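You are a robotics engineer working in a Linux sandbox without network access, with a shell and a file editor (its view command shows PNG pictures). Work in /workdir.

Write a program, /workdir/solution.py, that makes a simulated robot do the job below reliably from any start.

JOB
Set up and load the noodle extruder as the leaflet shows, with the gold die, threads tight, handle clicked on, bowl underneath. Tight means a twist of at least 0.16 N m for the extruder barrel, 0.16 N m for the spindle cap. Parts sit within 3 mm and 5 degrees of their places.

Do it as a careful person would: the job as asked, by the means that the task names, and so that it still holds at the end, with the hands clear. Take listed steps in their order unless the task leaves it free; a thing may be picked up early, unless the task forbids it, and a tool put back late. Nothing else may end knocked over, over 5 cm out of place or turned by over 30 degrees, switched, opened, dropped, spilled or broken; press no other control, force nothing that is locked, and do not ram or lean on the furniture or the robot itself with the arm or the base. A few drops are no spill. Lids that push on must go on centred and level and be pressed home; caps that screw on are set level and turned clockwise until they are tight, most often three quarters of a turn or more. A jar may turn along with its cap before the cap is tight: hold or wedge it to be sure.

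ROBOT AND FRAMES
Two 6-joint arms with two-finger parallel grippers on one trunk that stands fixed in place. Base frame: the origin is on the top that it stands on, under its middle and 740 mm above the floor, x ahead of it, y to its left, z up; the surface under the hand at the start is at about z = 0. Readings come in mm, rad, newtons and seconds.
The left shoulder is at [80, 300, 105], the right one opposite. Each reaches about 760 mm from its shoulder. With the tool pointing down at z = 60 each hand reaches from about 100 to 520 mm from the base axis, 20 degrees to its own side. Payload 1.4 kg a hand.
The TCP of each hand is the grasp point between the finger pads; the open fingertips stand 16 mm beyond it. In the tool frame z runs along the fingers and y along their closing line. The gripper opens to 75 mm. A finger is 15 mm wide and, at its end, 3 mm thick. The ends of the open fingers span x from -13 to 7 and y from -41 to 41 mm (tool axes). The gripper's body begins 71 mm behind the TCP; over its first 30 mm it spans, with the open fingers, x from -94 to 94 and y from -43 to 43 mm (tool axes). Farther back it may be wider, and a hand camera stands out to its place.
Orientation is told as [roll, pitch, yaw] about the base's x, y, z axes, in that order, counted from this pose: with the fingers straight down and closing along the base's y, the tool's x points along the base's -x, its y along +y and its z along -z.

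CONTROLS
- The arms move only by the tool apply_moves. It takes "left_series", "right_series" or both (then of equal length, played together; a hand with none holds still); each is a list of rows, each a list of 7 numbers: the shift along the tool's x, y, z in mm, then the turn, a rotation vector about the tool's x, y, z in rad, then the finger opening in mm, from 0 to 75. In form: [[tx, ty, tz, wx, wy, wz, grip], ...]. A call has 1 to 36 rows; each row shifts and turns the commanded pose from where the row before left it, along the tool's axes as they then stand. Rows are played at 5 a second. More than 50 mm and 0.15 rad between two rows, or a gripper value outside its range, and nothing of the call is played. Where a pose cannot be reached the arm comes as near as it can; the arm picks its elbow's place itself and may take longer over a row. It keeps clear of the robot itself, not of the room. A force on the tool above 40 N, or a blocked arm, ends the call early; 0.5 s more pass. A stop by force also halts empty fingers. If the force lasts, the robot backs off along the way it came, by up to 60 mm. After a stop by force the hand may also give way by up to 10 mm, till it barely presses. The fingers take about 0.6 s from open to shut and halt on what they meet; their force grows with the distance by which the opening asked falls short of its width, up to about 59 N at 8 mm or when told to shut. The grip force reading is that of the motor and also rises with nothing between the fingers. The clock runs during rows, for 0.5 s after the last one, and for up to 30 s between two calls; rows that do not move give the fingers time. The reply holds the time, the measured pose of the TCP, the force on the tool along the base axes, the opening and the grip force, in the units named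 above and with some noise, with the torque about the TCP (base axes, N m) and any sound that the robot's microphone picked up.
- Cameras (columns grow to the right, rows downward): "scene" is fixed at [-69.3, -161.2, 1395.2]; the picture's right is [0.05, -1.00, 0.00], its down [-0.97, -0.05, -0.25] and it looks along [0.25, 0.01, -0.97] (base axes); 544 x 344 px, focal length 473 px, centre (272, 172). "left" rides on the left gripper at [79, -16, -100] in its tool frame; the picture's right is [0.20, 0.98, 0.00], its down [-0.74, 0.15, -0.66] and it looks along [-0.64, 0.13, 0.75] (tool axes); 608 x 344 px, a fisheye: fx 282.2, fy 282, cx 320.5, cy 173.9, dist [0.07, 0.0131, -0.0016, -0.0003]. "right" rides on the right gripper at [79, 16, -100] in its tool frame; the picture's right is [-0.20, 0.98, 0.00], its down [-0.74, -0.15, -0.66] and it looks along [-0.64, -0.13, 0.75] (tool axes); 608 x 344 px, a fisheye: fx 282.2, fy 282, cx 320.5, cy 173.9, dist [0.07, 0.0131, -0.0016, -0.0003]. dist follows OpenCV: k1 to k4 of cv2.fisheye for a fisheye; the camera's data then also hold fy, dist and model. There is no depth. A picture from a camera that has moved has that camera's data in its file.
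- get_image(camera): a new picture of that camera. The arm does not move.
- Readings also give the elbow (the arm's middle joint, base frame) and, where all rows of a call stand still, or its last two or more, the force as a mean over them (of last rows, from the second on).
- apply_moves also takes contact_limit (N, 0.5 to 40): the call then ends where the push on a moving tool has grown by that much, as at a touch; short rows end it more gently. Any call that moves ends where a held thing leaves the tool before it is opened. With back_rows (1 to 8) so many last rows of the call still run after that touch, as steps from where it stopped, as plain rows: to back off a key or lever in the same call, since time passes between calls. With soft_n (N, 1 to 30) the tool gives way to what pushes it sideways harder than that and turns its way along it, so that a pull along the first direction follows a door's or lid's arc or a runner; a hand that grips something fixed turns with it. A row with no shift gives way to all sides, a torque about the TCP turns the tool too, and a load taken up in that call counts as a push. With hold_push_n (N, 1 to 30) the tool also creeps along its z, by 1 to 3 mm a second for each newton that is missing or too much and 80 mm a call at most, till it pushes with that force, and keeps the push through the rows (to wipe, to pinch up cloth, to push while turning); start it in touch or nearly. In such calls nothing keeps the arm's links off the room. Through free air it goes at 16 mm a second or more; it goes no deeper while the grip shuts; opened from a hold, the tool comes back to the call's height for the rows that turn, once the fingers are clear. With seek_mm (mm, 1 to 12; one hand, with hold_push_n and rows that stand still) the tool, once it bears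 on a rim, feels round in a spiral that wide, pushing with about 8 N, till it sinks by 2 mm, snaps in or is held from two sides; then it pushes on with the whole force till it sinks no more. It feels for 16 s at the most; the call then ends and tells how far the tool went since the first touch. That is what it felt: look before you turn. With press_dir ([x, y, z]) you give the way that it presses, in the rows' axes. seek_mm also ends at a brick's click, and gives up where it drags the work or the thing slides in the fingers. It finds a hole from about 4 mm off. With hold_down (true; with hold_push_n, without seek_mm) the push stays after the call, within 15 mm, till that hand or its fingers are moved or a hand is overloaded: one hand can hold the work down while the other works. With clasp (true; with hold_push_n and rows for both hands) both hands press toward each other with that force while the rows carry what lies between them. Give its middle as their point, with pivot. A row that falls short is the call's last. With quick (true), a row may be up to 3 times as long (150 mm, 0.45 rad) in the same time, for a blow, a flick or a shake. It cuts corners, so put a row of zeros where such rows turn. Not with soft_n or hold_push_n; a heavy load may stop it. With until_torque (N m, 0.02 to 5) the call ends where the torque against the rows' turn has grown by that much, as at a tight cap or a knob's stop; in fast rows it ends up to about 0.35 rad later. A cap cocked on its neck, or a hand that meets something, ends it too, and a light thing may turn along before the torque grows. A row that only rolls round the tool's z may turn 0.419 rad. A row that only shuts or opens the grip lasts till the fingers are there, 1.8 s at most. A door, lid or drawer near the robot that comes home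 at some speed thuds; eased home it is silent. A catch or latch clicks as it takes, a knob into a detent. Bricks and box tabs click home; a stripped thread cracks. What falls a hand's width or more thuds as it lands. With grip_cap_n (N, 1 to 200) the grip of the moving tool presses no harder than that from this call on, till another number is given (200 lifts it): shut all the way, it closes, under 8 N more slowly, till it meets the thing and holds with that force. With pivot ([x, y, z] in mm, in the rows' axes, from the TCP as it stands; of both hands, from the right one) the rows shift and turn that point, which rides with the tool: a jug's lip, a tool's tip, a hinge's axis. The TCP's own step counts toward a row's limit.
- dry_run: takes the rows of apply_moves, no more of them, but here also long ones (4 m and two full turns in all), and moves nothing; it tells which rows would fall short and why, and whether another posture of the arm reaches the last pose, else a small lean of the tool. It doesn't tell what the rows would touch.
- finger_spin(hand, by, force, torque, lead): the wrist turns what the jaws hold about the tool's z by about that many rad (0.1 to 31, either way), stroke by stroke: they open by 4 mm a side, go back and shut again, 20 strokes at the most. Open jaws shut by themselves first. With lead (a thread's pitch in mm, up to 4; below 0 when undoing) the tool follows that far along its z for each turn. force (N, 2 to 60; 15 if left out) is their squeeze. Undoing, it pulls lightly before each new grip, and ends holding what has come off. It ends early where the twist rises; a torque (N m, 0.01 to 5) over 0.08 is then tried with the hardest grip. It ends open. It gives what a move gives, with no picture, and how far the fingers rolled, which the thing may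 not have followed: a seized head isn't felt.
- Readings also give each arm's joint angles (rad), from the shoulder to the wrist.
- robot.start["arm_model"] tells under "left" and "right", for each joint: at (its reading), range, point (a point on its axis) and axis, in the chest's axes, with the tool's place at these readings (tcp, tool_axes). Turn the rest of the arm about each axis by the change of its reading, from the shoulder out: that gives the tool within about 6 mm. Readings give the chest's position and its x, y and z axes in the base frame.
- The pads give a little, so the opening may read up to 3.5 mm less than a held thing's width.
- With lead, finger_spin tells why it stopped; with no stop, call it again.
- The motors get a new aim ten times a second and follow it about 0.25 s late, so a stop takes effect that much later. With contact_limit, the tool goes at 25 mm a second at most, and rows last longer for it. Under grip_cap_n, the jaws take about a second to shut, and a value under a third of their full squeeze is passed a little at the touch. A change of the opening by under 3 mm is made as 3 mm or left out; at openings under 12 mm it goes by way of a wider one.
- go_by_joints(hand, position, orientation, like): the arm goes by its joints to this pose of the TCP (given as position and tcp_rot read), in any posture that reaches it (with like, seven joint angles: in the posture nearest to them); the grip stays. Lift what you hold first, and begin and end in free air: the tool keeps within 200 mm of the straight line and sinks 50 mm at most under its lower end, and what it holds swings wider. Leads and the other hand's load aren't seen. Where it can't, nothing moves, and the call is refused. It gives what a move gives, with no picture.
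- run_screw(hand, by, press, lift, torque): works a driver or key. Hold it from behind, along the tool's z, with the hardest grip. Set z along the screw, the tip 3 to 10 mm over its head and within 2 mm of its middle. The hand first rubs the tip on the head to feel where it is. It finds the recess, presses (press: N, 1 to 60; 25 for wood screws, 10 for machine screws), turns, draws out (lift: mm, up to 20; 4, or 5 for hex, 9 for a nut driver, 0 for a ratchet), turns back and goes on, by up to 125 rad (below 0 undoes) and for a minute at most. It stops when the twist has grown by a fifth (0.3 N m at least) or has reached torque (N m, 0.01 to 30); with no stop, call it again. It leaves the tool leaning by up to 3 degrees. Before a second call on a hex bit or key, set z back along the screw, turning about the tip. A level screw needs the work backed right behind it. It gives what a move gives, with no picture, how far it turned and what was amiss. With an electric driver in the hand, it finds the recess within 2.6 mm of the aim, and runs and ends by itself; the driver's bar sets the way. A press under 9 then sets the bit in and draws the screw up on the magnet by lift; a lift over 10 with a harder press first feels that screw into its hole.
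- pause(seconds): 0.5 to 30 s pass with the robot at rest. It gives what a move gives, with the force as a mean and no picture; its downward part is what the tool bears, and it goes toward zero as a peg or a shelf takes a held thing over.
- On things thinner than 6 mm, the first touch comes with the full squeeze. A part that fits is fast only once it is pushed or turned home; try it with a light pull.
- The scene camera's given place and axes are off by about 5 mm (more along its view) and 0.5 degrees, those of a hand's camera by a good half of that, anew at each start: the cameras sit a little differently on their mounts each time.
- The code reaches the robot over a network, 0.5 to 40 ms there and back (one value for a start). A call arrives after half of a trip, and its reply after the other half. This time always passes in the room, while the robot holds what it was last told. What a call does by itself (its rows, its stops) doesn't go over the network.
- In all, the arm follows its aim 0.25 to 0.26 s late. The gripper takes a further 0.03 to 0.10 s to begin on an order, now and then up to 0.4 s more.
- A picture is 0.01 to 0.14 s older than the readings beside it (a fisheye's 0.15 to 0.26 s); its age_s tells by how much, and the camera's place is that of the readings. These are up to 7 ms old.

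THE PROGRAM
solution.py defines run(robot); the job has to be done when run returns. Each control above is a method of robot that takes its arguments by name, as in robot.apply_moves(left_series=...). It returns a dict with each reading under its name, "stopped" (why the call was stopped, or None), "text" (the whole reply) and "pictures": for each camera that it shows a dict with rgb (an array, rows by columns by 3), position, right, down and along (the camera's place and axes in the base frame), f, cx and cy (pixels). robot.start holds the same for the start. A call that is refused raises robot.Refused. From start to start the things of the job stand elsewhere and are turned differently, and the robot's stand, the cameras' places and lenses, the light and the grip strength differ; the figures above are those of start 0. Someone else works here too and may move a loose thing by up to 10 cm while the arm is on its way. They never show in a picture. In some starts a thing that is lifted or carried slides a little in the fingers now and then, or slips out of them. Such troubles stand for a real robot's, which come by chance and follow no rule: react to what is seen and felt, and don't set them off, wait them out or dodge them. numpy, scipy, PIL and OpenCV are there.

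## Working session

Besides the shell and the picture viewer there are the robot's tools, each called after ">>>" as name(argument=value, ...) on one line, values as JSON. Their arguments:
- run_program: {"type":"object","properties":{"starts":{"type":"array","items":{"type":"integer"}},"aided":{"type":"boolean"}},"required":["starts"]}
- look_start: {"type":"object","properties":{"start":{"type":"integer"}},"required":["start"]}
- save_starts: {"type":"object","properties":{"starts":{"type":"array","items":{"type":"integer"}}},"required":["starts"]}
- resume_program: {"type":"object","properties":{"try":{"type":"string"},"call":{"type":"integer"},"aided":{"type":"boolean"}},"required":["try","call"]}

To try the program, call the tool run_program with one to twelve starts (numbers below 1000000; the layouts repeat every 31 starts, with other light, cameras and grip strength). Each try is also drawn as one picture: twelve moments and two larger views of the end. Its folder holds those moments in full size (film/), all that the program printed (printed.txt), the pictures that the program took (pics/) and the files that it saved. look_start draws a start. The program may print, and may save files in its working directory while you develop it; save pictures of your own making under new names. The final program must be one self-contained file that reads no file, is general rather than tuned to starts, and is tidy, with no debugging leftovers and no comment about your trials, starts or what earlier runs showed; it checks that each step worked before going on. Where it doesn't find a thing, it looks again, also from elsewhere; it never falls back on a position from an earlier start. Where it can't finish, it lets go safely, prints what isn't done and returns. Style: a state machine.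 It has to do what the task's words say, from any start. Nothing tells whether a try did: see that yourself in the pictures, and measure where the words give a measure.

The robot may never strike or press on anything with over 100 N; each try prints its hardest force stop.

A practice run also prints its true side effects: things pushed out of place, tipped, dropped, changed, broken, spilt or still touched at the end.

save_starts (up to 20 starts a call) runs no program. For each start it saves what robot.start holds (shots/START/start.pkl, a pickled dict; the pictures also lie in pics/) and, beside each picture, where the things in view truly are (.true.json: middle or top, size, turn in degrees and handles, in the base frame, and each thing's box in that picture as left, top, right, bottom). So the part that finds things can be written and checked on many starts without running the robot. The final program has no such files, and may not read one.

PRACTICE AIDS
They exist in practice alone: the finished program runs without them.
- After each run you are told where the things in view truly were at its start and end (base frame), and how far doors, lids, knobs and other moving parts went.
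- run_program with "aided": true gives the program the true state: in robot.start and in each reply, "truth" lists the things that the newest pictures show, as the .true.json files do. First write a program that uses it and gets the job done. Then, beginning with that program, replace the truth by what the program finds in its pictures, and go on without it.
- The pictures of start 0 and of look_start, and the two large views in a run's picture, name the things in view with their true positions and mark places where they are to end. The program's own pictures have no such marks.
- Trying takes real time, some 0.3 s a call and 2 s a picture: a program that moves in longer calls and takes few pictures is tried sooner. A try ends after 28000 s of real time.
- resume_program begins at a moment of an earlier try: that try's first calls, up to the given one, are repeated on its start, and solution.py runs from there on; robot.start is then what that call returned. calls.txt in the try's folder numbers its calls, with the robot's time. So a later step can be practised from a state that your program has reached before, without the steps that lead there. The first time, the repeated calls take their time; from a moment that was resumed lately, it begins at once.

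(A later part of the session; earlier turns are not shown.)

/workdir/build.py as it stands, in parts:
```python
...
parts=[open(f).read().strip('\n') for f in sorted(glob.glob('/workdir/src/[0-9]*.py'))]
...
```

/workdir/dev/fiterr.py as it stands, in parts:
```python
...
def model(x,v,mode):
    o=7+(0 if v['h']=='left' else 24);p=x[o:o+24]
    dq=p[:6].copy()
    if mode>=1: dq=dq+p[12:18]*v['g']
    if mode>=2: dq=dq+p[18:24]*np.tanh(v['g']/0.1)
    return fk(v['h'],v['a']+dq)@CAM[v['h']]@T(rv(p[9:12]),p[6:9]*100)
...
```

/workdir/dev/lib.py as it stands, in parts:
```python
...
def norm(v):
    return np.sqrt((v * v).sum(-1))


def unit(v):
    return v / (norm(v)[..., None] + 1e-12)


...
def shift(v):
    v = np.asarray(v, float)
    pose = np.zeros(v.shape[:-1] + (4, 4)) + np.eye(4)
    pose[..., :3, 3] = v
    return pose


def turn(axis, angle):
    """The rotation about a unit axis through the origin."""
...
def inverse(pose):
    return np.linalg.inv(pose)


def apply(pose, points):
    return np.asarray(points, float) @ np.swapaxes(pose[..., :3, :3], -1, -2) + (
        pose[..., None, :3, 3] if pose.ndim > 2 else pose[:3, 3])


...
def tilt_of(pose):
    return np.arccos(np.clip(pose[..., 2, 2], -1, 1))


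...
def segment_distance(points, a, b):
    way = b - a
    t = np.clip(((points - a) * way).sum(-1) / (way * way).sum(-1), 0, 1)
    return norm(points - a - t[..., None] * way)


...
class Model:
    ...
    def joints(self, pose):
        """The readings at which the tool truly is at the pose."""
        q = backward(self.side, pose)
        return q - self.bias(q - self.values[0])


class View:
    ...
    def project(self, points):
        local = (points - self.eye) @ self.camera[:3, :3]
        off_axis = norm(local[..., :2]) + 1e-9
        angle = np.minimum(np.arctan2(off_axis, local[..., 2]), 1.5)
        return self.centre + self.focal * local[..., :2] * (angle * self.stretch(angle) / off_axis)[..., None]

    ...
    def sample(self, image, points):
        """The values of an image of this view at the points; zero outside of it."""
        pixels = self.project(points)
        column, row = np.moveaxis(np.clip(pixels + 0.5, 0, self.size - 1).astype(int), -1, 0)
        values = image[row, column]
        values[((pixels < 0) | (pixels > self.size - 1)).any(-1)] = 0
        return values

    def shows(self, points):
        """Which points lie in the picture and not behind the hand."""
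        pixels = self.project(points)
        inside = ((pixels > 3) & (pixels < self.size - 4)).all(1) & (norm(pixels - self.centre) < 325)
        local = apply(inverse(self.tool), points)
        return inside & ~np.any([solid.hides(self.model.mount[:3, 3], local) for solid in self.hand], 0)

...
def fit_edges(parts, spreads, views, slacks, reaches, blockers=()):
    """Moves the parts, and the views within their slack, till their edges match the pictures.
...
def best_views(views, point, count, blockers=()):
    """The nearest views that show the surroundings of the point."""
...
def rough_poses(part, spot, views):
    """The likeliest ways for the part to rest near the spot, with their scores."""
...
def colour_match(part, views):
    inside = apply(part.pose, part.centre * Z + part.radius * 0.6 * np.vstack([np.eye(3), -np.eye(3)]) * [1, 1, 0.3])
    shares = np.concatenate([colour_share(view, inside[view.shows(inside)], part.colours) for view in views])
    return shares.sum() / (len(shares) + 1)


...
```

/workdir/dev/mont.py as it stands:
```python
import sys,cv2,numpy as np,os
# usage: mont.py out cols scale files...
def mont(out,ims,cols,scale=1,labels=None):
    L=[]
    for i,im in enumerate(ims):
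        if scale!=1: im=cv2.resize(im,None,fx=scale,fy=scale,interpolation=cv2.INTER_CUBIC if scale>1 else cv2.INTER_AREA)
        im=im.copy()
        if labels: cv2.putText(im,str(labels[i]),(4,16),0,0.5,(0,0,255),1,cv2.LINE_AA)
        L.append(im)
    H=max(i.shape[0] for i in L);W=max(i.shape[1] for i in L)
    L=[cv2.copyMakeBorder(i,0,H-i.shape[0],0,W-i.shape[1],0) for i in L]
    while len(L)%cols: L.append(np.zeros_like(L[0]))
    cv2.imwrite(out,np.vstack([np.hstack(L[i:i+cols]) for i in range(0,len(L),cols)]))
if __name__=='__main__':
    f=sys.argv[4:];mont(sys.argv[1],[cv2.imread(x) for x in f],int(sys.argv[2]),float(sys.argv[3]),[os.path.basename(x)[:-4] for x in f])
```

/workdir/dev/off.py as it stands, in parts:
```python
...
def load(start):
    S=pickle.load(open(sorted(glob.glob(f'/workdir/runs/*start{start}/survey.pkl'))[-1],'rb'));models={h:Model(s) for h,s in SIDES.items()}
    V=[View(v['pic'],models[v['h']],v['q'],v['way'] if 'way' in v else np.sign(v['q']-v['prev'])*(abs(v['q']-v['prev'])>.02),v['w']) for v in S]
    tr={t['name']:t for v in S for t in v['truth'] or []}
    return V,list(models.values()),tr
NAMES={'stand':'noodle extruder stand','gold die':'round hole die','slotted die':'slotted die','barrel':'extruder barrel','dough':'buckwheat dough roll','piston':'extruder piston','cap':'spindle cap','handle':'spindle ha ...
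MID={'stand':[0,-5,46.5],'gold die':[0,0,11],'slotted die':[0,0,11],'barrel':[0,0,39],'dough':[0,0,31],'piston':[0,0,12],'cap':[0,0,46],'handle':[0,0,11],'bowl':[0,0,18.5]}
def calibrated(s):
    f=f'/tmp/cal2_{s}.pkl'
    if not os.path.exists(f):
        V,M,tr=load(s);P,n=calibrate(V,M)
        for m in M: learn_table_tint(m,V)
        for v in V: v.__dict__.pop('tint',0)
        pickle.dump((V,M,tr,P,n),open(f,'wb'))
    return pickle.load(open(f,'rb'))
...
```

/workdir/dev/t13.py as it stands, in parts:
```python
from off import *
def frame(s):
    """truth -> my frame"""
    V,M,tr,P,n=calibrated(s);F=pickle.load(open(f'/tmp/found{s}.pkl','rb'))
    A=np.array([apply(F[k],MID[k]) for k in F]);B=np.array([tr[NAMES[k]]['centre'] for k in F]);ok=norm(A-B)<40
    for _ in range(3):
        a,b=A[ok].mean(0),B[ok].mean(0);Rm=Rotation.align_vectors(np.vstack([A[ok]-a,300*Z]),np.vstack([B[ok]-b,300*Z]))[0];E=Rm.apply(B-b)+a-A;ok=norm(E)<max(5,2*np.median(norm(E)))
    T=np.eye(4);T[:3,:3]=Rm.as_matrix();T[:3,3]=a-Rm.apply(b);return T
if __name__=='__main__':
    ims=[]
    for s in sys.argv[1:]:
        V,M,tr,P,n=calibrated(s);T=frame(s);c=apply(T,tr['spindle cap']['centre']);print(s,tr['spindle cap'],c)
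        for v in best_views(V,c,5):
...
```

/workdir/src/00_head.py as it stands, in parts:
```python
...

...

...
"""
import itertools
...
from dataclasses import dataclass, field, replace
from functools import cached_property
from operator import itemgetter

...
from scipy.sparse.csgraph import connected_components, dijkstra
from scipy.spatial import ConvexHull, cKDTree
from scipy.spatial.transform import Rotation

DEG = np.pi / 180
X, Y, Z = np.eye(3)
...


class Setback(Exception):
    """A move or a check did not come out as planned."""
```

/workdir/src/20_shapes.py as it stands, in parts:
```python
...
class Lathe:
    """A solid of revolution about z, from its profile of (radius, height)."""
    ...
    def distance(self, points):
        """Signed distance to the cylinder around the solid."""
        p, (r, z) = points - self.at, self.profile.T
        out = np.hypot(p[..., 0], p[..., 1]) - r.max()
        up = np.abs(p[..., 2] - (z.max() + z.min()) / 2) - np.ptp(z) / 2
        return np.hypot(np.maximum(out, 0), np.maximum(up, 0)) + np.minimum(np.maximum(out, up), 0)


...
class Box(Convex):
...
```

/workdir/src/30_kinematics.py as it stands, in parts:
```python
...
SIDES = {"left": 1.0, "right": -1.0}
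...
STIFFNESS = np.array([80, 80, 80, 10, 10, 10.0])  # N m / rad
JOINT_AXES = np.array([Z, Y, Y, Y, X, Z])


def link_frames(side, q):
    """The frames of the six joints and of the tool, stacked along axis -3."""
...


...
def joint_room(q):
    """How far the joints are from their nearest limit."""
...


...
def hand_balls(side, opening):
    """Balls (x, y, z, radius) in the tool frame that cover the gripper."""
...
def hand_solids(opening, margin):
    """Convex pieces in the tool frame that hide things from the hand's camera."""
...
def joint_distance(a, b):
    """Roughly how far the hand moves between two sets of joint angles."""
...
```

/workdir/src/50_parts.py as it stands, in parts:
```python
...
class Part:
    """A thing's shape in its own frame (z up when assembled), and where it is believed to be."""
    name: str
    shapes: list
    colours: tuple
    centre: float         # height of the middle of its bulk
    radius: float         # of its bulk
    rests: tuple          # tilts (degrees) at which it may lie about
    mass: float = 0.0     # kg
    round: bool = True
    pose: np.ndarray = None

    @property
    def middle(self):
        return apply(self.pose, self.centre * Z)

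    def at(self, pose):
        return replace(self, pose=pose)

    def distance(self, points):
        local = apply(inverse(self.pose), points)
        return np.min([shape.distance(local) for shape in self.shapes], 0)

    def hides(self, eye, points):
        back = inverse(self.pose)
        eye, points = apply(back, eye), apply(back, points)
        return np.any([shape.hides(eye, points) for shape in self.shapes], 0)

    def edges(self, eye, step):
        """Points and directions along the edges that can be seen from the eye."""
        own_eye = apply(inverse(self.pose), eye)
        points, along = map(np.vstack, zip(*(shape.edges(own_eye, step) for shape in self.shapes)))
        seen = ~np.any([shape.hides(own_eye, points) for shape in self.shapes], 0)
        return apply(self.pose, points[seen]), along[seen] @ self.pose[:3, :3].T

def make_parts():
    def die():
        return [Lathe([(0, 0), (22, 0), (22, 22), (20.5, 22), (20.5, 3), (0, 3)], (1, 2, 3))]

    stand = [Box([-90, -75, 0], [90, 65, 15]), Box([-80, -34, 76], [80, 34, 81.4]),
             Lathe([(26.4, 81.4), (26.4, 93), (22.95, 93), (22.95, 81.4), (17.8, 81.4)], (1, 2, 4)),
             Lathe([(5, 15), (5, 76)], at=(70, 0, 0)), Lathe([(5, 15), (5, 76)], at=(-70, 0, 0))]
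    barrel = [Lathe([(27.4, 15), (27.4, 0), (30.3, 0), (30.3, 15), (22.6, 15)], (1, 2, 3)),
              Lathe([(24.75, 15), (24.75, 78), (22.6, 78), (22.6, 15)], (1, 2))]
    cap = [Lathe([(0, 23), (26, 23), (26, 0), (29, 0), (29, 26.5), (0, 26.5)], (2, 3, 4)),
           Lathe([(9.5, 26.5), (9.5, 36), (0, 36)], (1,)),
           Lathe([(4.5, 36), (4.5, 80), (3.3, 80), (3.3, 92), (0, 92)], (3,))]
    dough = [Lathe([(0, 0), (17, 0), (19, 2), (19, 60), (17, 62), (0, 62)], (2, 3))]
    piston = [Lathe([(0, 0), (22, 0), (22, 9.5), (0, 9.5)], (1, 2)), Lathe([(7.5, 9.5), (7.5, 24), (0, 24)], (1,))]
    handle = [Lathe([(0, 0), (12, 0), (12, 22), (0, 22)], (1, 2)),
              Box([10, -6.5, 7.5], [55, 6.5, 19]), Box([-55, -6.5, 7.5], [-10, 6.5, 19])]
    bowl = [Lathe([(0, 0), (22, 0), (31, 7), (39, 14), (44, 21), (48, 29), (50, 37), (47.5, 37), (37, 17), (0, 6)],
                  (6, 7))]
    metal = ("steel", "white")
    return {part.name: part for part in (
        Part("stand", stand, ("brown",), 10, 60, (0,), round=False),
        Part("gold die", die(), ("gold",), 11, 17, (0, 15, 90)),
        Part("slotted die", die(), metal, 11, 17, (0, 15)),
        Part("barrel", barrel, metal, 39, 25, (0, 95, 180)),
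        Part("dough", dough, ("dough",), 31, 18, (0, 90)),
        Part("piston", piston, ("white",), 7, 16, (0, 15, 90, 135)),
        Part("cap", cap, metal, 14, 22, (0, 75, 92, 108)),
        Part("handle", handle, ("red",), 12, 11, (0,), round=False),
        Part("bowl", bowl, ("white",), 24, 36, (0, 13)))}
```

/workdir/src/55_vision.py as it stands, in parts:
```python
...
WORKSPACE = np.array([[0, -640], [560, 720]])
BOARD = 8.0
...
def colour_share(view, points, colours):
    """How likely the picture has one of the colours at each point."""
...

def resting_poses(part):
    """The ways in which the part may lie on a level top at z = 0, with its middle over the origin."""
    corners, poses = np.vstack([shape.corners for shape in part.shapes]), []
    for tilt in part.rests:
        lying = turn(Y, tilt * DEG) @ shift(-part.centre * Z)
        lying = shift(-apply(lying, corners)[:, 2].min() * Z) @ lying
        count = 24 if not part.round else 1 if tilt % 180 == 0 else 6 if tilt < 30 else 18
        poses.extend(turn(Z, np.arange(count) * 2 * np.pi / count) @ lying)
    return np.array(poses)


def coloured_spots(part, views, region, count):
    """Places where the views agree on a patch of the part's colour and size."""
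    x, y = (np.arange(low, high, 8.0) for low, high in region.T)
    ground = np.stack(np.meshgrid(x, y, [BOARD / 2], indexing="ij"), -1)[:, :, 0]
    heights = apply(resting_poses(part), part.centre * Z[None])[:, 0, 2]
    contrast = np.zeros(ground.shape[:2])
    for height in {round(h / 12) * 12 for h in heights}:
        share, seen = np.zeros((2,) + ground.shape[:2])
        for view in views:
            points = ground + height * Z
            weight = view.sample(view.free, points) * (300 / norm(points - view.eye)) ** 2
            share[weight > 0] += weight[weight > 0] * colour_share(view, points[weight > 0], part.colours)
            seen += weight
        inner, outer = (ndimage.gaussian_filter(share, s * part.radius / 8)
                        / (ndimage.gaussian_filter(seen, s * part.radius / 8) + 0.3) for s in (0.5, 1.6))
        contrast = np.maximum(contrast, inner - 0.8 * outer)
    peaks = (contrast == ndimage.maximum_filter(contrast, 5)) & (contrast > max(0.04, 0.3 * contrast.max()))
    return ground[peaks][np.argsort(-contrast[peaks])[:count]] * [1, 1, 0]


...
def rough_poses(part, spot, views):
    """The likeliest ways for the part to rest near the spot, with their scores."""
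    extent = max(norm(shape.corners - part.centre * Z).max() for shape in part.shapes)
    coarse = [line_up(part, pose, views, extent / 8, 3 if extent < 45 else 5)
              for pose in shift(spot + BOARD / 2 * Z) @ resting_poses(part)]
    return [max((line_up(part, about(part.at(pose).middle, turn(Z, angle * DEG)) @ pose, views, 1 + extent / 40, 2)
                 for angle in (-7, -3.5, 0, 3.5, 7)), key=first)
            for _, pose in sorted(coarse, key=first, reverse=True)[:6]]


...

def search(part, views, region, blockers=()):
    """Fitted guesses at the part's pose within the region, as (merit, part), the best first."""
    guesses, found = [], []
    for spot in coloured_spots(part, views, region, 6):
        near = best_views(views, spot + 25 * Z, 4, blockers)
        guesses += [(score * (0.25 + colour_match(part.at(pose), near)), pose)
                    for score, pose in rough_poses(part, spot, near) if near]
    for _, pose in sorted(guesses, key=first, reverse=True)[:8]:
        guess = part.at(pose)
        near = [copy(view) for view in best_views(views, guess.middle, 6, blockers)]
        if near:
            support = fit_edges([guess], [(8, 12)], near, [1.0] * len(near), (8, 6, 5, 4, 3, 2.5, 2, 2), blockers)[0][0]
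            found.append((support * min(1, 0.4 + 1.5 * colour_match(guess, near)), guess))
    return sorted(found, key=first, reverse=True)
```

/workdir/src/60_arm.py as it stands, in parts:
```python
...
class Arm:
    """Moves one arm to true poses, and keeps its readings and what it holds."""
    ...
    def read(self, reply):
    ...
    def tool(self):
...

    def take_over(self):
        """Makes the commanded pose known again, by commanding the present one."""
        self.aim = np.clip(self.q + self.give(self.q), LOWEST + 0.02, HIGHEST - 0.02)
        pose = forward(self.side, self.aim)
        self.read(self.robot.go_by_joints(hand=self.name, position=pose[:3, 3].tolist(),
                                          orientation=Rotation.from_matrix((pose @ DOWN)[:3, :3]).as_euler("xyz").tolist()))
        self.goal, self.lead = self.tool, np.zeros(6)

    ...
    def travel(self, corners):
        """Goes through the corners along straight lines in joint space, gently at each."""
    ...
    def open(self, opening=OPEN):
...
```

```bash
cd /workdir; python3 - <<'EOF'
import re
def sub(f,a,b):
    t=open(f).read();assert t.count(a)==1,(f,a,t.count(a));open(f,'w').write(t.replace(a,b))
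sub('src/00_head.py','from functools import cached_property','from enum import Enum, auto\nfrom functools import cached_property')
sub('src/00_head.py','from scipy.spatial import ConvexHull, cKDTree\n','from scipy.spatial import ConvexHull\nfrom scipy.spatial.distance import cdist\n')
sub('src/20_shapes.py','''        """Signed distance to the cylinder around the solid."""
        p, (r, z) = points - self.at, self.profile.T
        out = np.hypot(p[..., 0], p[..., 1]) - r.max()
''','''        """Signed distance to the cylinder or tube around the solid."""
        p, (r, z) = points - self.at, self.profile.T
        out = np.hypot(p[..., 0], p[..., 1])
        out = np.maximum(out - r.max(), r.min() - out) if r.min() else out - r.max()
''')
sub('src/50_parts.py','''    def at(self, pose):''','''    @property
    def corners(self):
        return apply(self.pose, np.vstack([shape.corners for shape in self.shapes]))

    def at(self, pose):''')
sub('src/50_parts.py','''    """A thing's shape in its own frame (z up when assembled), and where it is believed to be."""''','''    """A thing's shapes in its own frame (z up when assembled), and where it is believed to be.

    A part that is mounted on another becomes one of its shapes.
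    """''')
sub('src/50_parts.py','''        Part("gold die", die(), ("gold",), 11, 17, (0, 15, 90)),
        Part("slotted die", die(), metal, 11, 17, (0, 15)),
        Part("barrel", barrel, metal, 39, 25, (0, 95, 180)),
        Part("dough", dough, ("dough",), 31, 18, (0, 90)),
        Part("piston", piston, ("white",), 7, 16, (0, 15, 90, 135)),
        Part("cap", cap, metal, 14, 22, (0, 75, 92, 108)),
        Part("handle", handle, ("red",), 12, 11, (0,), round=False),
        Part("bowl", bowl, ("white",), 24, 36, (0, 13)))}''','''        Part("bowl", bowl, ("white",), 24, 36, (0, 13), 0.12),
        Part("handle", handle, ("red",), 12, 11, (0,), 0.03, round=False),
        Part("gold die", die(), ("gold",), 11, 17, (0, 15, 90), 0.05),
        Part("slotted die", die(), metal, 11, 17, (0, 15)),
        Part("barrel", barrel, metal, 39, 25, (0, 95, 180), 0.15),
        Part("dough", dough, ("dough",), 31, 18, (0, 90), 0.08),
        Part("piston", piston, ("white",), 7, 16, (0, 15, 90, 135), 0.02),
        Part("cap", cap, metal + ("gold",), 14, 22, (0, 75, 92, 108), 0.15))}


def fixture(name, shapes, pose=np.eye(4)):
    """A thing that is only in the way."""
    return Part(name, shapes, (), 0, 0, (), pose=pose)''')
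sub('src/55_vision.py','''def resting_poses(part):
    """The ways in which the part may lie on a level top at z = 0, with its middle over the origin."""
    corners, poses = np.vstack([shape.corners for shape in part.shapes]), []
    for tilt in part.rests:
        lying = turn(Y, tilt * DEG) @ shift(-part.centre * Z)
        lying = shift(-apply(lying, corners)[:, 2].min() * Z) @ lying
''','''def resting_poses(part, tilts):
    """Ways for the part to lie on a level top at z = 0, with its middle over the origin."""
    poses = []
    for tilt in tilts:
        lying = turn(Y, tilt * DEG) @ shift(-part.centre * Z)
        lying = shift(-part.at(lying).corners[:, 2].min() * Z) @ lying
''')
sub('src/55_vision.py','''def coloured_spots(part, views, region, count):
    """Places where the views agree on a patch of the part's colour and size."""
    x, y = (np.arange(low, high, 8.0) for low, high in region.T)
    ground = np.stack(np.meshgrid(x, y, [BOARD / 2], indexing="ij"), -1)[:, :, 0]
    heights = apply(resting_poses(part), part.centre * Z[None])[:, 0, 2]
    contrast = np.zeros(ground.shape[:2])
    for height in {round(h / 12) * 12 for h in heights}:
        share, seen = np.zeros((2,) + ground.shape[:2])
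        for view in views:
            points = ground + height * Z
            weight = view.sample(view.free, points) * (300 / norm(points - view.eye)) ** 2
            share[weight > 0] += weight[weight > 0] * colour_share(view, points[weight > 0], part.colours)
            seen += weight
        inner, outer = (ndimage.gaussian_filter(share, s * part.radius / 8)
                        / (ndimage.gaussian_filter(seen, s * part.radius / 8) + 0.3) for s in (0.5, 1.6))
        contrast = np.maximum(contrast, inner - 0.8 * outer)
    peaks = (contrast == ndimage.maximum_filter(contrast, 5)) & (contrast > max(0.04, 0.3 * contrast.max()))
    return ground[peaks][np.argsort(-contrast[peaks])[:count]] * [1, 1, 0]
''','''def ground_grid(region, step):
    x, y = (np.arange(low, high, step) for low, high in region.T)
    return np.stack(np.meshgrid(x, y, [0.0], indexing="ij"), -1)[:, :, 0]


def colour_votes(views, points, colours):
    """For each point, the weight of the views that show one of the colours there, and that of all."""
    share, seen = np.zeros((2,) + points.shape[:-1])
    for view in views:
        weight = view.sample(view.free, points) * (300 / norm(points - view.eye)) ** 2
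        share[weight > 0] += weight[weight > 0] * colour_share(view, points[weight > 0], colours)
        seen += weight
    return share, seen


def coloured_spots(part, views, region, blockers):
    """Free places where the views agree on a patch of the part's colour and size."""
    ground = ground_grid(region, 8)
    heights = apply(resting_poses(part, part.rests), part.centre * Z[None])[:, 0, 2]
    contrast = np.zeros(ground.shape[:2])
    for height in {round(h / 12) * 12 for h in heights}:
        points = ground + (height + BOARD / 2) * Z
        free = np.all([other.distance(points) > 8 for other in blockers], 0)
        share, seen = colour_votes(views, points, part.colours)
        inner, outer = (ndimage.gaussian_filter(share * free, s * part.radius / 8)
                        / (ndimage.gaussian_filter(seen, s * part.radius / 8) + 0.3) for s in (0.5, 1.6))
        contrast = np.maximum(contrast, inner - 0.8 * outer)
    peaks = (contrast == ndimage.maximum_filter(contrast, 5)) & (contrast > max(0.04, 0.3 * contrast.max()))
    return ground[peaks][np.argsort(-contrast[peaks])[:6]]
''')
sub('src/55_vision.py','@ resting_poses(part)]','@ resting_poses(part, part.rests)]')
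sub('src/55_vision.py','def search(part, views, region, blockers=()):','def search(part, views, region, blockers):')
sub('src/55_vision.py','coloured_spots(part, views, region, 6)','coloured_spots(part, views, region, blockers)')
open('src/55_vision.py','a').write('''

def identify(parts, views, region, blockers):
    """Finds the parts in the views, no two at one place; returns those that were not found."""
    missing, blockers = list(parts), list(blockers)
    for least in (0.5, 0.36):
        guesses = [(merit, part, guess) for part in missing for merit, guess in search(part, views, region, blockers)]
        for merit, part, guess in sorted(guesses, key=first, reverse=True):
            if part in missing and merit > least and all(other.distance(guess.middle) > 4 for other in blockers):
                part.pose = guess.pose
                missing.remove(part)
                blockers.append(part)
    return missing


def find_leaflet(points, random):
    """The slab under the slanted sheet of feature points behind the parts, if there is one."""
    points = points[((points > [300, -600, 40]) & (points < [750, 600, 400])).all(1)]
    if len(points) < 30:
        return []
    a, b, c = points[random.integers(len(points), size=(3, 200))]
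    normals = unit(np.cross(b - a, c - a))
    inliers = (np.abs(((points[:, None] - a) * normals).sum(-1)) < 3) & (norm(normals) > 0.5)
    sheet = points[inliers[:, inliers.sum(0).argmax()]]
    normal = np.linalg.svd(sheet - sheet.mean(0), full_matrices=False)[2][2]
    normal = normal * -np.sign(normal[0])
    pose = shift(sheet.mean(0))
    pose[:3, :3] = np.c_[unit(np.cross(Z, normal)), unit(np.cross(normal, np.cross(Z, normal))), normal]
    low, high = np.percentile(apply(inverse(pose), sheet), (0.5, 99.5), axis=0)
    return [fixture("leaflet", [Box([low[0] - 30, low[1] - 100, -60], [high[0] + 30, high[1] + 30, 2])], pose)]
''')
sub('src/60_arm.py','''    def take_over(self):''','''    @property
    def hand(self):
        return fixture("hand", hand_solids(self.width, 1.5), self.tool)

    def balls(self, frames, opening, loaded):
        """Centres and radii of balls that cover the links, the hand and its load, in this order."""
        balls = hand_balls(self.side, opening)
        if loaded and self.load is not None:
            held = self.load.at(self.hold)
            balls = np.vstack([balls, [*held.middle, 0.7 * held.radius], np.pad(held.corners[::5], ((0, 0), (0, 1)))])
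        links = np.maximum(1 - np.abs(LINK_BALLS[:, :1] - np.arange(7)), 0) @ frames[..., :3, 3]
        return (np.concatenate([links, apply(frames[..., 6, :, :], balls[:, :3])], -2),
                np.r_[LINK_BALLS[:, 1], balls[:, 3]])

    def take_over(self):''')
sub('src/30_kinematics.py','''JOINT_AXES = np.array([Z, Y, Y, Y, X, Z])
''','''JOINT_AXES = np.array([Z, Y, Y, Y, X, Z])
# Balls that cover the links: place along the chain of joints, and radius.
LINK_BALLS = np.array([(1.4, 40), (1.7, 40), (2, 50), (2.2, 50), (2.4, 45), (2.6, 42), (2.8, 38), (3, 38), (4, 36)])
''')
EOF
cat > src/70_cell.py <<'EOF'
# --------------------------------------------------------- room to move in

PARK = np.array([15, -20, 100, 70, 0, 0]) * DEG
POLE = np.array([[0, 0, 0], [-60, 0, 900.0]])


class Cell:
    """The arms and the things on the table; finds free ways and viewpoints among them."""

    def __init__(self, robot):
        self.arms = [Arm(robot, name) for name in SIDES]
        self.parts, self.table = make_parts(), 0.0
        self.stand = self.parts["stand"]
        self.fixtures = [fixture("robot's feet", [Box([20, y - 105, 0], [105, y + 105, 12]) for y in (-300, 300)]
                                 + [Lathe([(0, 0), (55, 0), (55, 20)])]),
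                         fixture("far side", [Box([525, -900, 0], [900, 900, 95]), Box([640, -900, 0], [900, 900, 900])])]
        self.random = np.random.default_rng(0)

    def partner(self, arm):
        return self.arms[arm is self.arms[0]]

    def things(self, *without):
        """What is known to stand on the table."""
        without += tuple(arm.load for arm in self.arms)
        return [part for part in [*self.parts.values(), *self.fixtures] if part.pose is not None and part not in without]

    def gaps(self, arm, q, opening, loaded=True, without=None, partner_at=None):
        """For each set of joint angles: the height over the table, the gap to things, and that to the robot."""
        centres, radii = arm.balls(arm.model.frames(q), opening, loaded)
        height = centres[..., 2] - self.table
        near = np.min([thing.distance(centres) for thing in self.things(without)], 0)

        # The controller guards the robot by the readings alone, and wants a wide berth.
        frames, partner = link_frames(arm.side, q), self.partner(arm)
        centres, foot = arm.balls(frames, opening, loaded)[0], np.array([60, 300 * arm.side, 0])
        hand, shoulder, elbow = centres[:, len(LINK_BALLS):], frames[:, None, 1, :3, 3], frames[:, None, 2, :3, 3]
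        own = np.minimum(segment_distance(centres, *POLE) - 50, norm(centres) - 88)
        own[:, len(LINK_BALLS):] = np.min([own[:, len(LINK_BALLS):], segment_distance(hand, foot, foot + 60 * Z) - 70,
                                           norm(hand - shoulder) - 65, segment_distance(hand, shoulder, elbow) - 45], 0)
        for angles in [partner.q] if partner_at is None else partner_at:
            others, sizes = partner.balls(link_frames(partner.side, angles), partner.opening, True)
            own = np.minimum(own, (cdist(centres.reshape(-1, 3), others) - sizes - 60).min(1).reshape(own.shape))
        return (np.array([height, near, own]) - radii).min(-1).T

    def route(self, arm, goal, margin):
        """Corners of a way in joint space that keeps the margin, less near its ends; None if none is found."""
        ends = np.array([arm.q, goal])
        at_ends = self.gaps(arm, ends, arm.opening) - 1.5

        def free(q):
            growth = joint_distance(q[:, None], ends)[..., None] * [0.15, 0.15, 0.02]
            needed = np.minimum((at_ends + growth).min(1), [margin + BOARD, margin, 3])
            return (self.gaps(arm, q, arm.opening) > needed).all(1)

        lifted = arm.model.joints(shift(np.arange(30, 200, 40)[:, None, None] * Z) @ arm.model.tool(ends))
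        share, scatter = self.random.uniform(-0.5, 1.5, (400, 1)).clip(0, 1), self.random.uniform(0.2, 1, (400, 1))
        around = arm.q + share * (goal - arm.q) + scatter * self.random.normal(
            [0, -15, -5, 5, 0, 0], [25, 25, 25, 30, 20, 20], (400, 6)) * DEG
        nodes = np.vstack([lifted.reshape(-1, 6), around, PARK * arm.mirror])
        nodes = nodes[joint_room(nodes) > 2 * DEG]
        nodes = np.vstack([ends, nodes[free(nodes)]])
        length = joint_distance(nodes[:, None], nodes)
        cost, checked = length + 60 + length ** 2 / 5000, set()
        for _ in range(250):
            before, path = dijkstra(cost, indices=0, return_predecessors=True)[1], [1]
            while before[path[0]] >= 0:
                path.insert(0, before[path[0]])
            if path[0] != 0:
                return None
            for i, j in zip(path, path[1:]):
                if (i, j) not in checked and not free(np.linspace(nodes[i], nodes[j], int(length[i, j] / 14) + 3)).all():
                    cost[i, j] = cost[j, i] = 0
                    break
                checked.add((i, j))
            else:
                return nodes[path[1:]]
        return None

    def go(self, arm, goal):
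        """Takes the arm to the joint angles, with as wide a berth as there is."""
        if joint_room(goal) < 0:
            raise Setback("a pose is out of reach")
        for margin in (70, 40, 20, 12):
            corners = self.route(arm, goal, margin)
            if corners is not None:
                return arm.travel(corners)
        raise Setback(f"no free way for the {arm.name} arm")

    def park(self, arm):
        if joint_distance(arm.q, PARK * arm.mirror) > 30:
            self.go(arm, PARK * arm.mirror)

    def viewpoint(self, arm, target, distance, elevation, unlike=(), partner_at=None, margin=30):
        """Cost and joint angles of a clear view of the target, as square as may be to those from the eyes in `unlike`."""
        heading, roll, rise, sideways, upward, scale = self.random.uniform(
            [-180, -180, 8, -30, 12, 0.9], [180, 180, 85, 30, 24, 1.8], (12000, 6)).T
        cameras = (shift(target) @ turn(Z, heading * DEG) @ turn(Y, (90 + rise) * DEG) @ turn(Z, roll * DEG)
                   @ shift(-distance * scale[:, None] * Z) @ turn(Y, sideways * DEG) @ turn(X, -upward * DEG))
        q = arm.model.joints(cameras @ inverse(arm.model.mount))
        eyes = cameras[:, :3, 3]
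        cost = 1.5 * scale + ((rise - elevation) / 35) ** 2 + joint_distance(q, arm.q) / 3000
        for eye in unlike:
            cost += 2 * (unit(eyes - target) @ unit(eye - target)) ** 2
        order = np.flatnonzero(joint_room(q) > 3 * DEG)
        order = order[np.argsort(cost[order])]
        partner = self.partner(arm)
        others, sizes = partner.balls(partner.model.frames(partner.q if partner_at is None else partner_at[0]), 40, False)
        tall = [thing for thing in self.things() if thing.distance(target) > 30]
        for batch in np.array_split(order, len(order) // 150 + 1) if len(order) else ():
            for i in batch[(self.gaps(arm, q[batch], arm.opening, partner_at=partner_at) > [60, margin, 8]).all(1)]:
                way = segment_distance(others, eyes[i], target + 45 * unit(eyes[i] - target))
                if (way > sizes + 8).all() and not any(thing.hides(eyes[i], target[None])[0] for thing in tall):
                    return cost[i], q[i]
        return np.inf, np.full(6, np.nan)
EOF
python3 build.py; cat > dev/t6.py <<'EOF'
from off import *
class Fake:
    def __init__(s,k=0): s.start=pickle.load(open(f'/workdir/shots/{k}/start.pkl','rb'))
if __name__=='__main__':
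  for s in sys.argv[1:]:
    V,M,tr,P,n=calibrated(s);c=Cell(Fake());t=time.time()
    c.fixtures+=find_leaflet(P[n>2],c.random)
    miss=identify([c.stand],V,WORKSPACE,c.things())
    miss+=identify([p for p in c.parts.values() if p is not c.stand],V,WORKSPACE,c.things())
    R={k:p.pose for k,p in c.parts.items() if p.pose is not None}
    A=np.array([apply(R[k],MID[k]) for k in R]);B=np.array([tr[NAMES[k]]['centre'] for k in R]);ok=norm(A-B)<40
    for _ in range(3):
        a,b=A[ok].mean(0),B[ok].mean(0);Rm=Rotation.align_vectors(np.vstack([B[ok]-b,300*Z]),np.vstack([A[ok]-a,300*Z]))[0];E=Rm.apply(A-a)+b-B;ok=norm(E)<max(5,2*np.median(norm(E)))
    print('start',s,'t%.0f'%(time.time()-t),(Rm.as_rotvec()/DEG).round(1),(b-a).round(1),'missing',[p.name for p in miss],'leaflet',c.fixtures[-1].shapes[0].low.round(),c.fixtures[-1].shapes[0].high.round())
    for k,e in zip(R,E): print(f' {k[:6]}',*e.round().astype(int),'T%.0f'%(tilt_of(R[k])/DEG-tr[NAMES[k]]['tilt']),end=' |')
    print();pickle.dump(R,open(f'/tmp/found{s}.pkl','wb'))
EOF
(python3 dev/t6.py 33 37 38 39 40 > /tmp/a.txt &  python3 dev/t6.py 41 42 43 44 45 > /tmp/b.txt; wait); cat /tmp/a.txt /tmp/b.txt
```

```text
start 33 t30 [-0.1  0.1  2.8] [-17.5  16.8   2.5] missing [] leaflet [-217. -242.  -60.] [229. 136.   2.]
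 stand 1 -1 -1 T0 | bowl -1 3 1 T0 | handle 1 2 0 T2 | gold d 1 -2 -2 T0 | slotte 0 -3 1 T1 | barrel 0 -2 1 T-0 | dough 0 2 0 T0 | piston 0 2 0 T-0 | cap -1 -2 1 T-1 |
start 37 t36 [-0.3 -0.2  0.3] [ 7.9 -3.1  3.4] missing ['cap'] leaflet [-225. -237.  -60.] [224. 137.   2.]
 stand 0 0 0 T1 | bowl 0 1 0 T1 | handle 0 1 -1 T2 | gold d 0 -1 1 T3 | slotte 0 -2 0 T1 | barrel 0 -1 -1 T-1 | dough 1 1 -1 T1 | piston 0 1 2 T-1 |
start 38 t29 [-0.3 -0.3 -3.8] [ -0.9 -15.8   3. ] missing [] leaflet [-230. -251.  -60.] [230. 128.   2.]
 stand 1 1 -2 T1 | bowl -1 1 0 T1 | handle 0 1 -1 T1 | gold d 0 -1 -2 T1 | slotte 1 -2 1 T1 | barrel 0 -1 2 T-1 | dough 0 0 0 T1 | piston 0 1 1 T1 | cap -2 0 0 T-3 |
start 39 t40 [-0.  -0.4  1. ] [7.9 3.8 3.3] missing [] leaflet [-224. -243.  -60.] [209. 134.   2.]
 stand 0 0 0 T1 | bowl -1 0 1 T1 | handle 2 1 -3 T1 | gold d 2 -1 -3 T2 | slotte -1 -1 0 T0 | barrel -1 0 1 T-0 | dough 0 1 1 T0 | piston -1 0 2 T-1 | cap 0 -1 1 T0 |
start 40 t39 [-0.  -0.8 -0. ] [ 7.8 -0.3  4. ] missing [] leaflet [-216. -240.  -60.] [244. 136.   2.]
 stand -1 1 0 T1 | bowl -1 -1 0 T1 | handle 1 -1 -3 T2 | gold d 2 0 -3 T2 | slotte -1 0 1 T5 | barrel 0 0 2 T-0 | dough 0 0 1 T1 | piston -1 -1 4 T2 | cap 0 2 -1 T1 |
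start 41 t28 [-0.1 -0.6  0. ] [-1.7 -3.3  5.8] missing [] leaflet [-263. -211.  -60.] [191. 155.   2.]
 stand 1 1 -1 T1 | bowl 0 -2 0 T1 | handle 1 -1 -4 T3 | gold d 2 3 -4 T3 | slotte 0 1 -1 T5 | barrel 0 0 3 T1 | dough -2 0 2 T0 | piston 0 -1 2 T1 | cap -2 -1 3 T-2 |
start 42 t45 [ 0.1 -0.3  0.8] [-16.4   3.5   4.5] missing ['gold die', 'cap'] leaflet [-223. -249.  -60.] [232. 127.   2.]
 stand 0 0 1 T1 | bowl -1 1 -1 T1 | handle 0 0 -2 T4 | slotte 1 -1 -1 T5 | barrel -1 -1 0 T-0 | dough 1 0 3 T4 | piston 0 1 0 T0 |
start 43 t29 [-0.1 -0.5 -0.4] [1.2 0.1 4.4] missing [] leaflet [-223. -246.  -60.] [226. 126.   2.]
 stand 0 -1 -1 T1 | bowl -1 0 1 T1 | handle 1 0 -1 T2 | gold d 0 0 -1 T1 | slotte 0 0 0 T0 | barrel -1 1 1 T-1 | dough 1 1 -2 T1 | piston -1 0 3 T1 | cap 1 0 0 T-1 |
start 44 t36 [-0.2 -0.3  0.9] [4.1 4.4 4.4] missing [] leaflet [-206. -241.  -60.] [248. 133.   2.]
 stand -1 -1 0 T1 | bowl 0 -1 1 T1 | handle 1 -1 -2 T3 | gold d -1 1 1 T2 | slotte 0 1 0 T0 | barrel 1 1 -1 T-0 | dough 2 0 -2 T0 | piston -1 0 3 T0 | cap 0 1 1 T-1 |
start 45 t33 [-0.1 -0.2  0.7] [8.9 3.3 2.9] missing ['cap'] leaflet [-214. -248.  -60.] [247. 128.   2.]
 stand -1 0 -1 T1 | bowl 0 -1 1 T1 | handle 1 -1 -2 T2 | gold d 0 1 0 T2 | slotte 0 0 -1 T4 | barrel 0 0 2 T-0 | dough 0 0 -2 T1 | piston -1 0 2 T2 |
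```

```bash
cd /workdir; cat > dev/t14.py <<'EOF'
from off import *
from t13 import frame
from t6 import Fake
for a in sys.argv[1:]:
    s,name=a.split(':')
    V,M,tr,P,n=calibrated(s);T=frame(s);c=apply(T,tr[NAMES[name]]['centre']);F=pickle.load(open(f'/tmp/found{s}.pkl','rb'));C=Cell(Fake());C.fixtures+=find_leaflet(P[n>2],C.random)
    for k in F:
        if k!=name: C.parts[k].pose=F[k]
    bl=C.things();p=C.parts[name]
    sp=coloured_spots(p,V,WORKSPACE,bl);print(s,c.round(),sp[:,:2].tolist(),[(b.name,b.distance(c).round()) for b in bl if b.distance(c)<60])
    for spot in sp:
        if norm((spot-c)[:2])<60:
            near=best_views(V,spot+25*Z,4,bl)
            for sc,pose in rough_poses(p,spot,near):
                g=p.at(pose);nn=[copy(v) for v in best_views(V,g.middle,6,bl)];e0=norm(apply(pose,MID[name])-c)
                su=fit_edges([g],[(8,12)],nn,[1.]*len(nn),(8,6,5,4,3,2.5,2,2),bl)[0][0]
                print('   %.2f col %.2f err %.0f -> sup %.2f err %.0f'%(sc,colour_match(p.at(pose),near),e0,su,norm(apply(g.pose,MID[name])-c)))
EOF
python3 dev/t14.py 37:cap 42:cap "42:gold die" 45:cap
```

```text
37 [207. 380.  36.] [[328.0, 480.0], [488.0, 664.0], [464.0, -144.0], [56.0, -224.0], [480.0, 56.0], [400.0, 200.0]] []
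42 [408. 108.  16.] [[496.0, -176.0], [280.0, 488.0], [440.0, 128.0], [424.0, 24.0], [432.0, 56.0], [464.0, 200.0]] [('leaflet', np.float64(42.0))]
   0.13 col 0.78 err 38 -> sup 0.21 err 41
   0.14 col 0.74 err 30 -> sup 0.22 err 31
   0.12 col 0.87 err 68 -> sup 0.17 err 67
   0.10 col 0.79 err 43 -> sup 0.20 err 43
   0.15 col 0.89 err 57 -> sup 0.22 err 58
   0.13 col 0.72 err 68 -> sup 0.15 err 66
   0.14 col 0.95 err 121 -> sup 0.18 err 121
   0.12 col 0.95 err 87 -> sup 0.17 err 87
   0.13 col 0.95 err 123 -> sup 0.18 err 122
   0.12 col 0.94 err 118 -> sup 0.20 err 118
   0.11 col 0.95 err 59 -> sup 0.19 err 57
   0.10 col 0.95 err 99 -> sup 0.10 err 99
42 [207. 385.  12.] [[216.0, 368.0], [208.0, 392.0], [184.0, -8.0]] []
   0.45 col 0.17 err 3 -> sup 0.53 err 1
   0.53 col 0.22 err 5 -> sup 0.53 err 1
   0.45 col 0.20 err 5 -> sup 0.52 err 1
   0.49 col 0.18 err 6 -> sup 0.53 err 1
   0.42 col 0.22 err 5 -> sup 0.34 err 4
   0.39 col 0.16 err 6 -> sup 0.49 err 1
   0.47 col 0.15 err 3 -> sup 0.53 err 1
   0.55 col 0.19 err 5 -> sup 0.53 err 1
   0.48 col 0.21 err 5 -> sup 0.51 err 1
   0.45 col 0.22 err 6 -> sup 0.34 err 5
   0.51 col 0.15 err 6 -> sup 0.53 err 1
   0.39 col 0.19 err 5 -> sup 0.32 err 2
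45 [165. 414.  22.] [[248.0, 480.0], [504.0, 232.0], [56.0, -232.0], [464.0, -152.0], [432.0, 16.0], [400.0, 184.0]] []
```

```bash
cd /workdir; cat > dev/t16.py <<'EOF'
from off import *
from t13 import frame
for s in '33 37 38 39 40 41 42 43 44 45'.split():
    V,M,tr,P,n=calibrated(s);T=frame(s);F=pickle.load(open(f'/tmp/found{s}.pkl','rb'));out=[]
    pts={'die':(apply(T,tr[NAMES['gold die']]['centre']),10)}
    if 'cap' in F: pts['nut']=(apply(F['cap'],31*Z),4)
    for k,(c,r) in pts.items():
        p=c+np.random.default_rng(0).normal(size=(60,3))*r/2
        t=np.vstack([v.sample(v.tint,p[v.shows(p)])-v.model.table_tint for v in best_views(V,c,5)]);sh=np.concatenate([colour_share(v,p[v.shows(p)],['gold']) for v in best_views(V,c,5)])
        out.append(f'{k} {np.percentile(t,20,0)} {np.median(t,0)} {np.percentile(t,80,0)} {sh.mean():.2f}')
    print(s,*out)
EOF
python3 dev/t16.py
python3 - <<'EOF'
import sys;sys.path.insert(0,'/workdir/dev')
from off import *
from t13 import frame
ims=[]
for s in ('42','37','45','41'):
    V,M,tr,P,n=calibrated(s);T=frame(s);c=apply(T,tr[NAMES['gold die']]['centre']);F=pickle.load(open(f'/tmp/found{s}.pkl','rb'))
    for v in best_views(V,c,5):
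        u=v.project(c);r=35*282/norm(c-v.eye);im=cv2.getRectSubPix(v.rgb,(int(2*r),int(2*r)),tuple(u));ims.append(cv2.resize(im,(200,200),interpolation=cv2.INTER_CUBIC)[::-1,::-1,::-1])
mont('/workdir/view/a.png',ims,5)
EOF
```

```text
33 die [ 0.27 -0.64 -1.08] [ 0.33 -0.56 -0.8 ] [ 0.37 -0.49 -0.55] 0.54 nut [ 0.08 -0.33 -0.5 ] [ 0.09 -0.01 -0.12] [0.19 0.05 0.11] 0.07
37 die [ 0.27 -0.87 -1.25] [ 0.38 -0.63 -0.76] [ 0.45 -0.47 -0.49] 0.67
38 die [ 0.26 -0.58 -0.8 ] [ 0.29 -0.49 -0.51] [ 0.33 -0.43 -0.32] 0.27 nut [ 0.09 -0.05 -0.36] [ 0.1   0.02 -0.23] [0.12 0.04 0.16] 0.00
39 die [ 0.28 -0.86 -1.26] [ 0.37 -0.64 -0.88] [ 0.43 -0.55 -0.6 ] 0.73 nut [ 0.07 -0.07 -0.59] [ 0.1   0.   -0.15] [0.15 0.03 0.04] 0.10
40 die [ 0.22 -0.6  -0.87] [ 0.3  -0.53 -0.62] [ 0.34 -0.41 -0.18] 0.38 nut [ 0.22 -0.5  -0.99] [ 0.26 -0.46 -0.85] [ 0.29 -0.29 -0.56] 0.17
41 die [ 0.34 -0.9  -1.07] [ 0.39 -0.74 -0.8 ] [ 0.46 -0.64 -0.38] 0.84 nut [ 0.09 -0.5  -0.9 ] [ 0.09  0.05 -0.09] [0.29 0.07 0.2 ] 0.18
42 die [ 0.24 -0.52 -0.72] [ 0.26 -0.48 -0.43] [ 0.31 -0.43 -0.25] 0.16
43 die [ 0.26 -0.62 -0.95] [ 0.31 -0.54 -0.64] [ 0.34 -0.48 -0.44] 0.42 nut [ 0.09 -0.06 -0.71] [ 0.11 -0.02 -0.63] [ 0.14 -0.   -0.5 ] 0.00
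44 die [ 0.17 -0.58 -0.89] [ 0.27 -0.49 -0.46] [ 0.34 -0.4  -0.22] 0.29 nut [ 0.04 -0.   -0.82] [ 0.08  0.01 -0.61] [ 0.1   0.03 -0.03] 0.00
45 die [ 0.27 -0.85 -1.29] [ 0.36 -0.63 -0.78] [ 0.44 -0.48 -0.51] 0.63
```

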